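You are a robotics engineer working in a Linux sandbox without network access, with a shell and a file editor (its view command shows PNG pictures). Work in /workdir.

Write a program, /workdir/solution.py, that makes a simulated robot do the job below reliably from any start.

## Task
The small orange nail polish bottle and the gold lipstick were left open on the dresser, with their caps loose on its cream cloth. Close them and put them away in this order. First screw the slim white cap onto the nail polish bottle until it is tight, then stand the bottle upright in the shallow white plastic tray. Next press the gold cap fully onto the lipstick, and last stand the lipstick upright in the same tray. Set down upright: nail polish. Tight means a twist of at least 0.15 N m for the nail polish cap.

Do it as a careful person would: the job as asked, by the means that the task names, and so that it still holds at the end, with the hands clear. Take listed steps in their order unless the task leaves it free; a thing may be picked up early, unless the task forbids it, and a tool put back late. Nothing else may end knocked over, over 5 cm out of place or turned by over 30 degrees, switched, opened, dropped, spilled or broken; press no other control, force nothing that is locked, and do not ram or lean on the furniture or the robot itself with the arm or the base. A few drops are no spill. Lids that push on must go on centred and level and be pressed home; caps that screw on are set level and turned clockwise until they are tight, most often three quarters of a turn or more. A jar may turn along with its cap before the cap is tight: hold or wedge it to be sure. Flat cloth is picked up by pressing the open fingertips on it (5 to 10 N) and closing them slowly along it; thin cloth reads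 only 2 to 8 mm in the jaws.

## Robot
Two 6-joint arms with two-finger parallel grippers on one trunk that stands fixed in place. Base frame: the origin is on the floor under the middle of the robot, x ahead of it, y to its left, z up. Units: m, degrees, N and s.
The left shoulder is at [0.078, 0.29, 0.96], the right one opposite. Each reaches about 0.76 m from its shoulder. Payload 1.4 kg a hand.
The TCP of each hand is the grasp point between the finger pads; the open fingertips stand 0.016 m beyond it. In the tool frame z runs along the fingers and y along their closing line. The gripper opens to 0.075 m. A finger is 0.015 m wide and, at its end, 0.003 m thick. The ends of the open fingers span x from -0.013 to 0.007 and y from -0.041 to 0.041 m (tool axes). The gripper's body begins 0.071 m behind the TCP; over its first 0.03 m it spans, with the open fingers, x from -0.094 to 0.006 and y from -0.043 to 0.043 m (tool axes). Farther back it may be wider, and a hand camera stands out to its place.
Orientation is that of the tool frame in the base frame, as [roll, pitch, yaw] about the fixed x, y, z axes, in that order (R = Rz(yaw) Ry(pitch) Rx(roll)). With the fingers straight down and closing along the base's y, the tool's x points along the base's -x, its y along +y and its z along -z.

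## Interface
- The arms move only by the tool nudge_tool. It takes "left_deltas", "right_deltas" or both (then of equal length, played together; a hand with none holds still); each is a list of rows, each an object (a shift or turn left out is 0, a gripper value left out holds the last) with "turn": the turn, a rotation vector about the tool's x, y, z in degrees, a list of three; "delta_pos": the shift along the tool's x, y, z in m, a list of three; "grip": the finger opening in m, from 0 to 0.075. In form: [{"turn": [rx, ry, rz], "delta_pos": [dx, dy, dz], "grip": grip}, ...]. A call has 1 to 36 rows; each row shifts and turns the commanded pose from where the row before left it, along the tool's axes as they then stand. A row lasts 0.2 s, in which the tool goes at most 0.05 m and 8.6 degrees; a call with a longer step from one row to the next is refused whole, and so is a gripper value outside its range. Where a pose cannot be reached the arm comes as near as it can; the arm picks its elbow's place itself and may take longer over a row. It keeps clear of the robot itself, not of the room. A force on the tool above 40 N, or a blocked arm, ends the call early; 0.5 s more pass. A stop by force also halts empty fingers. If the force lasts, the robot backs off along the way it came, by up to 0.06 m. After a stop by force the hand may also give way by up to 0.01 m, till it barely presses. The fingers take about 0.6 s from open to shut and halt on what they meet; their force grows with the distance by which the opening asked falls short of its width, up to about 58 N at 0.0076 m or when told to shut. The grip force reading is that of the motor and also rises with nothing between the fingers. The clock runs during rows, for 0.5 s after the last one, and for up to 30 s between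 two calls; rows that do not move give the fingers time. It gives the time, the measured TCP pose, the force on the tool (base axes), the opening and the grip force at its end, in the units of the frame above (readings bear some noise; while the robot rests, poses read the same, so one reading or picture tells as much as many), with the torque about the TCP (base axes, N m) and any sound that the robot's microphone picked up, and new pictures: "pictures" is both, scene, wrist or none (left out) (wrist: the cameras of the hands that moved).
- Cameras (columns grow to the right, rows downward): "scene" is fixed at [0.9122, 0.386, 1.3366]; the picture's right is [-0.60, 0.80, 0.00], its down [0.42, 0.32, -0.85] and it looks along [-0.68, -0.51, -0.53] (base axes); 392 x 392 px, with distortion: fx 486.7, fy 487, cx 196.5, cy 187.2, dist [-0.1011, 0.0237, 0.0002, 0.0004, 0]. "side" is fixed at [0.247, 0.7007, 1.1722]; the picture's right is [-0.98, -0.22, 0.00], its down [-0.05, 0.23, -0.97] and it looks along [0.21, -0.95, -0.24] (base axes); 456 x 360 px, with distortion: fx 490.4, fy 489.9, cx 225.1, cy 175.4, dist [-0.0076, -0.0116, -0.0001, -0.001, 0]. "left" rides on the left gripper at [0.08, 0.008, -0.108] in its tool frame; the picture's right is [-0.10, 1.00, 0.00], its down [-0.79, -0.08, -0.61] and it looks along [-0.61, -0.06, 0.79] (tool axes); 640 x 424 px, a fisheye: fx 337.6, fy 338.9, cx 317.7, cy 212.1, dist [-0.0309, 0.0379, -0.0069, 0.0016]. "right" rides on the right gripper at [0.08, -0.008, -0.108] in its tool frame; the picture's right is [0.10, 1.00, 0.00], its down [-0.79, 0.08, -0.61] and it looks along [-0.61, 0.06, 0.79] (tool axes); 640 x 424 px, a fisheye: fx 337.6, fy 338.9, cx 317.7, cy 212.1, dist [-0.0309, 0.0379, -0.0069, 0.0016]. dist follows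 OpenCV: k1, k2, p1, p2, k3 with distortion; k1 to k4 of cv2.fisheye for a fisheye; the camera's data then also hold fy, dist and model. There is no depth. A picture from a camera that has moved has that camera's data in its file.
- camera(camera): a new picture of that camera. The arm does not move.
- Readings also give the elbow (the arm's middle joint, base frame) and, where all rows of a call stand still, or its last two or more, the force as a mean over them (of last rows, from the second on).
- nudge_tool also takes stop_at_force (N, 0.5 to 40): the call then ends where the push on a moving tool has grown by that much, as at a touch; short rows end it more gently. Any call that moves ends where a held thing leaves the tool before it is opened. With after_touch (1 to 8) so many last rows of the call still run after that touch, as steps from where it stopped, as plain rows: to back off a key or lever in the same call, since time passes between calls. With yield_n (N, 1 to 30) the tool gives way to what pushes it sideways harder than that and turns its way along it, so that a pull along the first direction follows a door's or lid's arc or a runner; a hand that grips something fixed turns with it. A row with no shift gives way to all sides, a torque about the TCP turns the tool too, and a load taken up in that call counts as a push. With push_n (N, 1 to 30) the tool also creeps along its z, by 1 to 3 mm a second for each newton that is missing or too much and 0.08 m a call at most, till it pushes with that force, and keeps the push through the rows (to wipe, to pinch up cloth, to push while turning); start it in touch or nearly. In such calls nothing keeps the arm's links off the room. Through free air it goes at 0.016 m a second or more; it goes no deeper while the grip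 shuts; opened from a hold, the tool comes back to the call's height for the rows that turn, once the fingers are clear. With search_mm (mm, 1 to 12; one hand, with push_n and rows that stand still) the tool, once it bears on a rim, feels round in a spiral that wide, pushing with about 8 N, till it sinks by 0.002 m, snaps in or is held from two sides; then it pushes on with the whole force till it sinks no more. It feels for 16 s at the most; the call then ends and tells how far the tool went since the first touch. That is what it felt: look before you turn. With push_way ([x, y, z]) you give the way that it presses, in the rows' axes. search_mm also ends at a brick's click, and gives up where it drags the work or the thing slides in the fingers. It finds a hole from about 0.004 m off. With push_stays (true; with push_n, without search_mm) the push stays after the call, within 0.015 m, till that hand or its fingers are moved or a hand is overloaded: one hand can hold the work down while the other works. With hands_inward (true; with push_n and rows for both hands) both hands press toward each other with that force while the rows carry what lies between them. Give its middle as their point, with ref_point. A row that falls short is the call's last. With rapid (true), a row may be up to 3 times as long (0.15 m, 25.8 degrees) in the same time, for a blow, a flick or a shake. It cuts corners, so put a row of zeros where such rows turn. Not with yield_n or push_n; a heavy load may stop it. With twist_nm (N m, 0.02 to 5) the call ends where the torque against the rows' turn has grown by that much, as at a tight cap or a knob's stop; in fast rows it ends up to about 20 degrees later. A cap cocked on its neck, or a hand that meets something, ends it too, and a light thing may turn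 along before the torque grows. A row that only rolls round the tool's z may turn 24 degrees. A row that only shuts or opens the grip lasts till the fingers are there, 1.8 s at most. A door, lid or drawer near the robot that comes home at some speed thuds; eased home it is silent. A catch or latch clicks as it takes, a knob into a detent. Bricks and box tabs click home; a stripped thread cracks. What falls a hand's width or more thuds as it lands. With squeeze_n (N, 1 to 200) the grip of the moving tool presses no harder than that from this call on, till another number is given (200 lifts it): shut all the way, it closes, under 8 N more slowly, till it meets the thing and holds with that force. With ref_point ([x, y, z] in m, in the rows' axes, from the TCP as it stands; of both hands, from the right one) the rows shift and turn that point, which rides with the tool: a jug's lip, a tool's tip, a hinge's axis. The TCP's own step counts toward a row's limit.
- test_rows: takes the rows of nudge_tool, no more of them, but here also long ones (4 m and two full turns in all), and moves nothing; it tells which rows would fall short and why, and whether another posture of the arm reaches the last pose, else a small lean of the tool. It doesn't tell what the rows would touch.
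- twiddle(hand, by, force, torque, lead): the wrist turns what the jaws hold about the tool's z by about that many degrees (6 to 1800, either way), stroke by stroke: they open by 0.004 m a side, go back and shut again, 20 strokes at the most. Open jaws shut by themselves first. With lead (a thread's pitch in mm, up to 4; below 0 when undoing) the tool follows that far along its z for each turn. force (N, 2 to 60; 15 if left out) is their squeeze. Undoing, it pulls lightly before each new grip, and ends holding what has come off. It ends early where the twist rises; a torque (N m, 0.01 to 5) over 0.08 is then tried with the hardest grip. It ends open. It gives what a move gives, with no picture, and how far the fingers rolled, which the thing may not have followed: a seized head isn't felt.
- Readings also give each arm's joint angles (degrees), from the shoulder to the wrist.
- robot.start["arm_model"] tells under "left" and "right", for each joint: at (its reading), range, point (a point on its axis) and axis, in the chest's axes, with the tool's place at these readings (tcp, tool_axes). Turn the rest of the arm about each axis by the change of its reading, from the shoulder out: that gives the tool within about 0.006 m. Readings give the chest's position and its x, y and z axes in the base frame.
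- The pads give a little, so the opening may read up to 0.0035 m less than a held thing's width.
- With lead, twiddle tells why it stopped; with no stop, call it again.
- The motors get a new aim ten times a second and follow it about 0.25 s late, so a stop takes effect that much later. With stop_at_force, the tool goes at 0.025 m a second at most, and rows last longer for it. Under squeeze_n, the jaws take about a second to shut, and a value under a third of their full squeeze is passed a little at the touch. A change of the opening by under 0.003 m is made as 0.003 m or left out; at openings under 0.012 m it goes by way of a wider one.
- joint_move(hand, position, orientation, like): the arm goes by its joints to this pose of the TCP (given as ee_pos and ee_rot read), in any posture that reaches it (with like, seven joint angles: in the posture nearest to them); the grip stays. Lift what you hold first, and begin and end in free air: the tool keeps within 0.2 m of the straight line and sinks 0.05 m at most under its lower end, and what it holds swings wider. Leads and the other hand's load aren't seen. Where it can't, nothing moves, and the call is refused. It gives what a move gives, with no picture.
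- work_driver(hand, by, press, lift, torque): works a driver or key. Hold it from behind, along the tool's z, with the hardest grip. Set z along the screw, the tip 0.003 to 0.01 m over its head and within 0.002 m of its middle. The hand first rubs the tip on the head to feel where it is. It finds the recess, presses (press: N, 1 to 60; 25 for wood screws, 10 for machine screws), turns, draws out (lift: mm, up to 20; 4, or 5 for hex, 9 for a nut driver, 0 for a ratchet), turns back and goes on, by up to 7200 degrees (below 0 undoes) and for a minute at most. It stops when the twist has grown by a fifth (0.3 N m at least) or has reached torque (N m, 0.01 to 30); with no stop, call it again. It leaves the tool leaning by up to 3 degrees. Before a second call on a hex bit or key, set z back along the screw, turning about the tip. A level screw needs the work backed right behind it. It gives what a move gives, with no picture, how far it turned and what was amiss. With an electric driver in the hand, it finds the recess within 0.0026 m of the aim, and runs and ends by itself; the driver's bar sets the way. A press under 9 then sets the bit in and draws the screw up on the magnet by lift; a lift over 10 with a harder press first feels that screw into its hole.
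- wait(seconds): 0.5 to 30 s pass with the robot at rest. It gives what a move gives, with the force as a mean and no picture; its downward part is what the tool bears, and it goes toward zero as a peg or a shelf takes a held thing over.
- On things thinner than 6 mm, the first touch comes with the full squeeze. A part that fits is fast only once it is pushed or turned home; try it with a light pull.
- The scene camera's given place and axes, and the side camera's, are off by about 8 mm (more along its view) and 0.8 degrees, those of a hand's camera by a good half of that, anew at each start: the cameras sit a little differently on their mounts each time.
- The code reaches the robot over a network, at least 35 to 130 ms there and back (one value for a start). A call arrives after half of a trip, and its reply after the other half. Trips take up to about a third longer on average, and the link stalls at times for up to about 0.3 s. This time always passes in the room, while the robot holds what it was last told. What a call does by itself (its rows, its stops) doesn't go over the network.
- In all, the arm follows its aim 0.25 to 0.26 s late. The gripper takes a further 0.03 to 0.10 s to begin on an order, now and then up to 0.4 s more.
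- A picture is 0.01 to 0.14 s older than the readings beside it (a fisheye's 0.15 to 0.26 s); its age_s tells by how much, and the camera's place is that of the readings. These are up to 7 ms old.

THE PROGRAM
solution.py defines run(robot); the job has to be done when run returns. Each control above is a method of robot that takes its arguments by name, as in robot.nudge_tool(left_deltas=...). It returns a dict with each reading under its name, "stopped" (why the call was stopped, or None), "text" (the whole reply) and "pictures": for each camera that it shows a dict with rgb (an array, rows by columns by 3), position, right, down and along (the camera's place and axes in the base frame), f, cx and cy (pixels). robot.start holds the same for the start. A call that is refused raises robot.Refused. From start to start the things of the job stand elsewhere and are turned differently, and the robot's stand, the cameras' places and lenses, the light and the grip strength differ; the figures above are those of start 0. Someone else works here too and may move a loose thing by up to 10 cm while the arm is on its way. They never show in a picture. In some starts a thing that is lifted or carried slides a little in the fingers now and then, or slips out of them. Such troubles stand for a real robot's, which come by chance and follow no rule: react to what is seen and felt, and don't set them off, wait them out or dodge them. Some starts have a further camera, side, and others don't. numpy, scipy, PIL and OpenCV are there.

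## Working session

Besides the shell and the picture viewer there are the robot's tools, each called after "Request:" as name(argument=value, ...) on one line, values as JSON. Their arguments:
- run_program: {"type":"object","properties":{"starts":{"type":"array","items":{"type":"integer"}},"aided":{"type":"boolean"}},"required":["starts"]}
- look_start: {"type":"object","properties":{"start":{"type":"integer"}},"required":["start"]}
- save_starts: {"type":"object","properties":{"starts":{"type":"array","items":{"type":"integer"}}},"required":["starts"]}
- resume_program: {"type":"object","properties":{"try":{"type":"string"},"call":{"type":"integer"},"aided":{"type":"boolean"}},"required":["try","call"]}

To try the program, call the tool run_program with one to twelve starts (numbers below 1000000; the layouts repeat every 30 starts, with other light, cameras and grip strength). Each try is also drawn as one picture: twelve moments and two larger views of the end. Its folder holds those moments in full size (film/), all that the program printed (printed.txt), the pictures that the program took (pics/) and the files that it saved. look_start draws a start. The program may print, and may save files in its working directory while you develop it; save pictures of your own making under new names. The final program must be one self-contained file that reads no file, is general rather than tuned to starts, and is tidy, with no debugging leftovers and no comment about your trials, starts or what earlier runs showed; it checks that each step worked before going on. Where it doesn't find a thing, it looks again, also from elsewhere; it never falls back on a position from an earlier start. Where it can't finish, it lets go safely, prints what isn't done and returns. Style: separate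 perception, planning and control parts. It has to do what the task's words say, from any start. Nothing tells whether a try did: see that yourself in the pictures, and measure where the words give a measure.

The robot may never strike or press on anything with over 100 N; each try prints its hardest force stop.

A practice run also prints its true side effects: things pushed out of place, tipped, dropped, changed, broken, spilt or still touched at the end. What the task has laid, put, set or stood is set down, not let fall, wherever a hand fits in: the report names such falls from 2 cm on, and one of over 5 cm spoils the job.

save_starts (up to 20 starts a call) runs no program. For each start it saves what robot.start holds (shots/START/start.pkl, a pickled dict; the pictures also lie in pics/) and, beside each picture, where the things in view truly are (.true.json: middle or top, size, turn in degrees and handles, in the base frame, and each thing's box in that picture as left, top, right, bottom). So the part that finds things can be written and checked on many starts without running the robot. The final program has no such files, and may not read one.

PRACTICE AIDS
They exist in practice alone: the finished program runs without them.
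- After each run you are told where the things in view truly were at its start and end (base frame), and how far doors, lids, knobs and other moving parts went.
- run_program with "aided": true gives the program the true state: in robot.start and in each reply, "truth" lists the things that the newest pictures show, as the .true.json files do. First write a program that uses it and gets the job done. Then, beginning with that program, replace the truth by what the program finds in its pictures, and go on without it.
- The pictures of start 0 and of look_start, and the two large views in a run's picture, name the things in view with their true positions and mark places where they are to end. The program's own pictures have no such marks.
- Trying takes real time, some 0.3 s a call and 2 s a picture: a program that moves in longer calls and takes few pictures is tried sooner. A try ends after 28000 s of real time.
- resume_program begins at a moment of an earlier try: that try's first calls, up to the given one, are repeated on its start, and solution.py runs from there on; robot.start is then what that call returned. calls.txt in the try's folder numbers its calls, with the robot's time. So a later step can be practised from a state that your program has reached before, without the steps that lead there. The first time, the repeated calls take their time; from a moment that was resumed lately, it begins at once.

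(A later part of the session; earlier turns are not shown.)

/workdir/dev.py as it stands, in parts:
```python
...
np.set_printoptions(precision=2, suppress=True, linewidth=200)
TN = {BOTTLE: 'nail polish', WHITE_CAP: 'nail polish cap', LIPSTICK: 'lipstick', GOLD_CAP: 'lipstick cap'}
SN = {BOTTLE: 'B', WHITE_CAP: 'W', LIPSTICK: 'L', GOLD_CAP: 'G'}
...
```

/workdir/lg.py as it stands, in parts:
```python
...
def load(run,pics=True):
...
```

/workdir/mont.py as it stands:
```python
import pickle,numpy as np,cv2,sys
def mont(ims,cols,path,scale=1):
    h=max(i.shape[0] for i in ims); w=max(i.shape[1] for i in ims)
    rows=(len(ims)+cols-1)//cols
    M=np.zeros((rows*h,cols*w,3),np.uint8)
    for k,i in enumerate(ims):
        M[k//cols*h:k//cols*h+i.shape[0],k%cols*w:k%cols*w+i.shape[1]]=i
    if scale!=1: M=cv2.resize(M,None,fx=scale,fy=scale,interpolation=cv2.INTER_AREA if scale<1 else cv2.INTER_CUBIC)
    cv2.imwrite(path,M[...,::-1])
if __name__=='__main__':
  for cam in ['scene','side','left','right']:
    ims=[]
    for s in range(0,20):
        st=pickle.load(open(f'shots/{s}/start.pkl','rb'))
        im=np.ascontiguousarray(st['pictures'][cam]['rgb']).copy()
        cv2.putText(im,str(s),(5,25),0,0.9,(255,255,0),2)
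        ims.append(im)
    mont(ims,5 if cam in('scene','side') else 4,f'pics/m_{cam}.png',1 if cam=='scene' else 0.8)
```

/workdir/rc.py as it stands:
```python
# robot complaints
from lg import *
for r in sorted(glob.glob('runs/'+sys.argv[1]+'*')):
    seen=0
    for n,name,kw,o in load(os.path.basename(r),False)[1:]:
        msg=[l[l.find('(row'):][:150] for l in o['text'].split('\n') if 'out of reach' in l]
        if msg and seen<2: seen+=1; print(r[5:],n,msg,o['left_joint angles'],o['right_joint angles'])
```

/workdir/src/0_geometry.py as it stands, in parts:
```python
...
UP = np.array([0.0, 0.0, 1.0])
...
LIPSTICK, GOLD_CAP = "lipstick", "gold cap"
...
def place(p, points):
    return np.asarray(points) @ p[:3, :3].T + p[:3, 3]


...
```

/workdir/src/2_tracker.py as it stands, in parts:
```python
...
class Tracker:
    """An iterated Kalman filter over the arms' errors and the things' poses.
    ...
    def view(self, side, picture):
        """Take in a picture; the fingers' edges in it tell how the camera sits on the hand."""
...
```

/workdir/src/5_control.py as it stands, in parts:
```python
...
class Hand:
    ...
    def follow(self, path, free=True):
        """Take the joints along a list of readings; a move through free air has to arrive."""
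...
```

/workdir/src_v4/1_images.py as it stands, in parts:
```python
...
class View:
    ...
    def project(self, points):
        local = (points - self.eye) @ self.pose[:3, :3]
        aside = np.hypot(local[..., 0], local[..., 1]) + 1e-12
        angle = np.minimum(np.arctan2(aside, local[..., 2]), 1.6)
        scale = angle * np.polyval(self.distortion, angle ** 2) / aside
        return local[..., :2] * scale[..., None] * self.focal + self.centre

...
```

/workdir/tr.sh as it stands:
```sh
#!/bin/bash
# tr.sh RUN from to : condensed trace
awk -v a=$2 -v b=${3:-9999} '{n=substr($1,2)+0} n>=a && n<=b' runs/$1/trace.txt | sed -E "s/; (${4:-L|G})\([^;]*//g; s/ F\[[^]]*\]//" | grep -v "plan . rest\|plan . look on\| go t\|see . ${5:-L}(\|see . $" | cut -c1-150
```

```bash
cd /workdir; for r in 231 236; do n=$(grep "== stand_up" runs/036_start$r/trace.txt | head -1 | sed -E 's/\[([0-9]+).*/\1/'); ./tr.sh 036_start$r $((n)) $((n+26)) | grep -v "settle\|tray 1" | sed 's/nail polish //'; echo; done
```

```text
[0] == survey cpu 0
[3]    search B 1 0.97 [572.  84. 822.] az0 tilt0 true [[0.579, 0.066, 0.824], 0, 3]
[3]    see l B(1.00) 559 67 813/0 d-20,1,-11/0
[3]    search L 1 0.97 [614.  -3. 824.] az0 tilt0 true [[0.64, -0.007, 0.835], 0, 3]
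[3]    search G 1 1.02 [695. 111. 812.] az0 tilt0 true [[0.718, 0.111, 0.824], 0, 3]
[3]    see l G(1.05) 703 106 814/0 d-15,-5,-10/0
[5]    see l B(0.93) 582 57 815/0 d3,-9,-9/0
[5]    search W 2 0.99 [647. 165. 810.] az0 tilt0 true [[0.644, 0.177, 0.818], 0, 5]
[5]    see l W(0.83) 649 166 811/0 d5,-11,-7/0
[7]    see l B(1.04) 584 55 818/0 d5,-11,-6/0; W(1.12) 651 165 813/0 d7,-12,-5/0
[9]    see l B(1.03) 585 55 816/0 d6,-11,-8/0; W(0.97) 652 165 810/0 d8,-12,-8/0
[9]    tray 4 0.82 [462. -74. 794.] ([0.459, -0.06, 0.819], 9)
[9]    hem 0.82 -41.47565942096939
[11]    see r B(0.99) 580 55 822/0 d1,-11,-2/0; W(0.99) 648 165 817/0 d4,-12,-1/0
[11] == cap_bottle cpu 6
[11]    plan l take the white cap (648 165 826 az-13 p41) crowd 0.00 [ 3.8  8.   3.9  5.1  1.3  2.8 16.1  6.6]
[12] l grip t24.4 (427 127 984 az-35 p18)  w0.0382
[14]    see l B(0.91) 583 55 817/0 d4,-11,-7/0; W(1.08) 651 164 812/0 d7,-13,-6/0
[17]    see l B(0.78) 584 54 816/0 d5,-12,-8/0; W(1.03) 652 164 811/0 d8,-13,-7/0
[20]    see l B(0.83) 584 54 815/0 d5,-12,-9/0; W(1.09) 652 164 810/0 d8,-13,-8/0
[25] l grip t44.5 (651 165 815 az-13 p41)  w0.0144
[26]    see l B(0.82) 584 54 815/0 d5,-12,-9/0; W(0.63) 652 165 810/0 d8,-14,-8/0

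[0] == survey cpu 0
[3]    search B 1 0.94 [509. -21. 822.] az0 tilt0 true [[0.525, -0.048, 0.824], 0, 3]
[3]    see l B(0.97) 521 -21 813/0 d-4,27,-11/0
[3]    search L 1 0.98 [ 579. -108.  808.] az0 tilt0 true [[0.576, -0.129, 0.835], 0, 3]
[3]    search G 1 1.03 [671.   0. 816.] az0 tilt0 true [[0.667, -0.02, 0.824], 0, 3]
[3]    see l G(1.06) 675 -3 819/0 d8,17,-5/0
[5]    see l B(0.89) 539 -47 820/0 d14,1,-4/0
[5]    search W 2 0.93 [617.  51. 815.] az0 tilt0 true [[0.6, 0.054, 0.818], 0, 5]
[5]    see l W(0.84) 617 52 814/0 d17,-2,-4/0
[7]    see l B(1.04) 541 -51 824/0 d16,-3,-0/0; W(1.07) 617 51 819/0 d17,-3,1/0
[9]    see l B(0.99) 542 -51 822/0 d17,-3,-2/0; W(0.97) 619 50 817/0 d19,-4,-1/0
[9]    tray 4 0.80 [ 404. -168.  800.] ([0.391, -0.161, 0.819], 9)
[9]    hem 0.83 -48.75697530202004
[11]    see r B(0.97) 537 -53 821/0 d12,-5,-3/0; W(1.10) 614 48 816/0 d14,-6,-2/0
[11] == cap_bottle cpu 6
[11]    plan l take the white cap (614 48 825 az-24 p41) crowd 0.00 [ 3.9  8.1  3.9  5.4  1.3  2.8 14.8  6.3]
[12] l grip t25.2 (429 125 980 az-35 p18)  w0.0381
[14]    see l B(0.90) 540 -53 816/0 d15,-5,-8/0; W(1.03) 617 48 811/0 d17,-6,-7/0
[17]    see l B(0.86) 539 -54 818/0 d14,-6,-6/0; W(0.95) 616 47 812/0 d16,-7,-6/0
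[20]    see l B(0.79) 539 -54 818/0 d14,-6,-6/0; W(0.84) 616 47 813/0 d16,-7,-5/0
[24] l grip t43.1 (616 47 821 az-24 p41)  w0.0141
[25]    see l B(0.83) 538 -54 818/0 d13,-6,-6/0; W(0.78) 616 48 813/0 d15,-7,-6/1
[26]    plan l bring the white cap to its place (539 -54 899 az-36 p41) crowd 0.00 [ 4.3  7.2  4.1  9.9  2.1 12.5]
```

```bash
cd /workdir && for r in 231 236; do n=$(grep "INJECTED" runs/036_start$r/trace.txt | head -1 | sed -E 's/\[([0-9]+).*/\1/'); ./tr.sh 036_start$r $((n)) $((n+22)) | grep -v "settle\|tray 1\|get_clear" | sed 's/nail polish //' | head -16; echo; done; python3 rc.py 036_start238
```

```text
[62] INJECTED DROP ('bottle', 'left', 0, 0.85, 15, 0)
[64] r grip t109.5 (223 -206 1000 az30 p15)  w0.0749
[65] l grip t110.3 (404 -79 877 az-69 p86)  w0.0101
[66] == screw cpu 16
[66]    plan l offer the cap (402 -80 868 az-55 p85) crowd 0.00 [12.1 18.3  1.2  6.6  4.4  5.1]
[67] r grip t114.4 (223 -206 1000 az30 p15)  w0.0302
[70]    see l B(0.05) 408 -87 885/2 d5,-22,57/3; W(0.51) 407 -88 919/2 d6,-24,57/3
[71]    see r B(0.14) 409 -87 885/2 d6,-22,57/3; W(-0.03) 407 -87 919/2 d6,-23,57/3
[74]    see l B(-0.01) 409 -87 885/2 d6,-22,57/3; W(-)
[75]    see r B(0.17) 416 -91 887/2 d13,-26,59/3; W(0.59) 415 -91 922/2 d14,-27,60/3
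[79] r grip t132.2 (416 -92 931 az35 p2)  w0.0
[80] r grip t133.0 (416 -92 931 az35 p2)  w0.0119
[83] r grip t139.9 (224 -207 1003 az30 p16)  w0.0749
[84] l grip t140.7 (412 -84 875 az-54 p86)  w0.0101

[61] INJECTED DROP ('bottle', 'left', 0, 0.95, 0, 0)
[63] r grip t105.3 (222 -206 1000 az30 p15)  w0.0747
[64] l grip t106.2 (370 -137 873 az-61 p85)  w0.0115
[65] == screw cpu 16
[65]    plan l offer the cap (371 -137 873 az-61 p85) crowd 0.00 [10.5 16.6  1.2  6.4  4.4  5. ]
[66] r grip t109.7 (222 -206 1000 az30 p15)  w0.0303
[67]    route 1 [10.5 16.6  0.6  6.1  4.4  5.   1. ] ['L', 'G', 'tray', 'dres']
[69]    see l B(0.00) 374 -144 881/0 d11,-5,53/1; W(0.48) 374 -144 916/1 d12,-5,54/1
[70]    see r B(0.13) 374 -144 881/0 d11,-5,53/1; W(0.09) 374 -144 916/1 d12,-5,54/1
[73]    see l B(-0.02) 374 -144 881/0 d11,-5,53/1; W(-)
[74]    see r B(0.23) 369 -138 882/1 d6,1,54/1; W(0.52) 369 -137 917/1 d7,2,55/1
[76] r grip t123.7 (369 -138 925 az28 p1)  w0.0
[77] r grip t124.7 (369 -138 925 az28 p1)  w0.0118
[78]    route 2 [11.4 16.2  5.3 20.2  2.7  8.3  0.3] ['L', 'G', 'tray', 'dres']
[80] r grip t131.8 (223 -204 1000 az30 p15)  w0.0751
[81] l grip t132.6 (367 -135 875 az-62 p85)  w0.0115

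036_start238 54 ['(row 6: joint 4 at its end (1 is at the shoulder); short by 0.006 m and 2.0 degrees)'] [14.0, 40.9, 0.0, 130.9, -86.5, 24.9, 5.4] [48.4, 3.2, 0.0, 96.5, 62.8, 100.3, 33.6]
```

```bash
cd /workdir && n=$(grep INJECTED runs/036_start233/trace.txt | head -1 | sed -E 's/\[([0-9]+).*/\1/'); ./tr.sh 036_start233 $n 400 'B|W' X | grep "search\|grasp\|grip\|laying\|plan" | grep -v "w0.07" | cut -c1-130; cat f4.py | head -40
```

```text
[273] l grip t392.2 (489 -8 962 az-43 p53)  w0.0
[274] l grip t393.2 (489 -8 962 az-43 p53)  w0.012
[283]    search L 3 0.84 [457.   9. 808.] az-20 tilt90 true [[0.473, 0.009, 0.811], 90, 283]
[291]    grasp l G (466 7 818 az-17 p19) crowd 0.39
[292] l grip t434.3 (224 206 1002 az-30 p15)  w0.0325
[304] l grip t450.7 (466 8 821 az-17 p19)  w0.0188
[306]    plan l lay the lipstick down (501 15 829 az67 p20) crowd 0.00 [ 4.   3.3  1.1  1.2  1.4 12.9  7.1]
[308]    laying: tilt est 90 true 90 308
[311] l grip t494.3 (506 11 823 az67 p21)  w0.0406
[320]    search L 3 0.95 [501.   3. 808.] az70 tilt90 true [[0.514, 0.011, 0.811], 90, 320]
[328]    grasp l G (507 17 817 az67 p28) crowd 0.21
[329] l grip t537.4 (225 205 998 az-30 p14)  w0.0325
[341] l grip t555.5 (509 16 820 az67 p28)  w0.0188
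[343]    plan l bring the lipstick to its place (478 35 859 az-32 p68) crowd 0.00 [8.2 8.3 1.8 1.3 4.2 8.4 8.8]
[350] l grip t576.9 (479 33 850 az-32 p68)  w0.0409
[354]    plan l take the lipstick (488 25 857 az-18 p25) crowd 0.00 [7.5 7.4 1.7 5.2 1.7 9.8 6.9]
[355] l grip t581.4 (446 52 872 az-33 p68)  w0.0409
[367] l grip t598.3 (489 25 857 az-18 p25)  w0.0185
[369]    plan l bring the lipstick to its place (419 -69 870 az-46 p25) crowd 0.00 [2.6 2.6 1.6 1.8 1.5 8.5]
[371]    plan l bring the lipstick to its place (416 -68 870 az-46 p25) crowd 0.00 [2.5 2.5 1.6 1.8 1.6 8.3 2.6]
[377] l grip t616.3 (417 -68 859 az-46 p25)  w0.0403
from f3 import *
for r,name,calls,views,known,riders,(near,half),c,ax,tray,th in cases():
    t0=time.time(); w,s=search(views,name,riders,near,half,tilted_axes(0,25,45,65,90),known); t=time.time()-t0
    w2,s2=search(views,name,riders,near,half,[a for a in tilted_axes(0,25,45,65,90) if a@ax<0.85],known)
    print(r,calls,'%.2f'%s,None if w is None else ((place(w,UP*SOLIDS[name].height/2)-c)*1e3).round(),None if w is None else round(np.arccos(min(1,w[:3,2]@ax))/DEG),'%.1fs'%t,'wrong %.2f'%s2)
```

```bash
cd /workdir && cat > t4.py <<'EOF'
from lg import *
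from mont import mont
ims=[]
for run,calls in (('036_start233',(285,287,289,322,324,326)),('035_start233',(244,246,248,253,256,259))):
    L=load(run); by={l[0]:l for l in L}
    for n in calls:
        o=by[n][3]; (side,p),=o['pictures'].items(); t=[t for t in o['truth'] if t['name']=='lipstick'][0]; b=t.get('boxes') or t.get('box'); b=b[side] if isinstance(b,dict) else b
        c=[t for t in o['truth'] if t['name']=='lipstick cap'][0]; cb=c.get('boxes') or c.get('box'); cb=cb[side] if isinstance(cb,dict) else cb
        x,y=int((b[0]+b[2])/2),int((b[1]+b[3])/2); im=np.pad(p['rgb'],((100,100),(100,100),(0,0)))[y+100-70:y+170,x+30:x+170].copy()
        im=cv2.resize(im,None,fx=2,fy=2,interpolation=cv2.INTER_CUBIC); cv2.circle(im,(int(cb[0]+cb[2]-2*x+140),int(cb[1]+cb[3]-2*y+140)),2,(255,0,0),-1); ims.append(im)
mont(ims,4,'pics/a.png')
EOF
python3 t4.py 2>&1 | tail -3
```

```text
    x,y=int((b[0]+b[2])/2),int((b[1]+b[3])/2); im=np.pad(p['rgb'],((100,100),(100,100),(0,0)))[y+100-70:y+170,x+30:x+170].copy()
             ~^^^
TypeError: 'NoneType' object is not subscriptable
```

```bash
cd /workdir && cat lg.py | tail -20; cat > t4.py <<'EOF'
from lg import *
from mont import mont
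ims=[]
st=pickle.load(open('shots/23/start.pkl','rb'))
for run,calls in (('036_start233',(285,287,289,322,324,326)),('035_start233',(244,246,248,253,256,259))):
    L=load(run); by={l[0]:l for l in L}
    for n in calls:
        o=by[n][3]; (side,p),=o['pictures'].items(); T=Tracker(st); T.__dict__.update(o['tracker']); v=T.view(side,p); T.follow(v,[LIPSTICK,GOLD_CAP])
        px=v.project(place(T[LIPSTICK],np.outer([0.036,0.0263,-0.005],UP))); x,y=px[0].astype(int)
        im=np.pad(p['rgb'],((100,100),(100,100),(0,0)))[y+10:y+190,x+10:x+190].copy()
        im=cv2.resize(im,None,fx=1.5,fy=1.5,interpolation=cv2.INTER_CUBIC); cv2.circle(im,tuple(((px[2]-[x,y]+90)*1.5).astype(int).tolist()),2,(255,0,0),-1); ims.append(im)
mont(ims,4,'pics/a.png')
EOF
python3 t4.py 2>&1 | tail -3
```

```text
                aim=aim@offset(np.r_[r.get('delta_pos',[0,0,0]),np.array(r.get('turn',[0,0,0]))*DEG]); qs.append(arm.solve(aim,qs[-1])[0])
            q2=rq(o); F=np.r_[o[side+'_ft_force'],o[side+'_torque']]
            out.append(dict(n=n,q0=q,q=q2,aims=np.array(qs),tau=arm.jacobian(q2).T@F,F=F,t=o['t'],p=read_pose(o,side),aim=aim)); q=q2; qa=qs[-1]
    return out
def overlay(T,view,names=None,crop=None,scale=3,size=110,fingers=True):
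    side=view.side; P=T.aim(view); im=np.clip(view.rgb,0,255).astype(np.uint8)
    names=names or T.solids
    c=np.mean([view.project(place(P[n],UP*SOLIDS[n].height/2)) for n in names],0) if crop is None else np.array(crop)
    x0,y0=(c-np.array([size,min(size,424)])/2).astype(int)
    M=np.array([[scale,0,-x0*scale],[0,scale,-y0*scale]],float)
    im=cv2.warpAffine(im,M,(int(size*scale),int(min(size,424)*scale)),flags=cv2.INTER_CUBIC)
    O=[(T.outline(view,n,P)[0],(0,255,0)) for n in T.solids]
    if fingers: O.append((finger_outline(view,P[side],T.openings[side]),(0,255,255)))
    for o,col in O:
        for p in o.pixels: cv2.circle(im,tuple(np.round((p-[x0,y0])*scale).astype(int).tolist()),0,col,-1)
    extra=[]
    if TRAY in P: c4=np.array([[1,1],[1,-1],[-1,-1],[-1,1],[1,1]])*Tray.HALF; extra+=[place(P[TRAY],[*(a+(b-a)*t),Tray.HEIGHT]) for a,b in zip(c4,c4[1:]) for t in np.linspace(0,1,20)]
    if FRONT in P: extra+=[place(P[FRONT],[0,t,0]) for t in np.linspace(-.3,.3,80)]
    for p in extra: cv2.circle(im,tuple(np.round((view.project(p)-[x0,y0])*scale).astype(int).tolist()),1,(255,0,255),-1)
    return np.ascontiguousarray(im[::-1,::-1])
```

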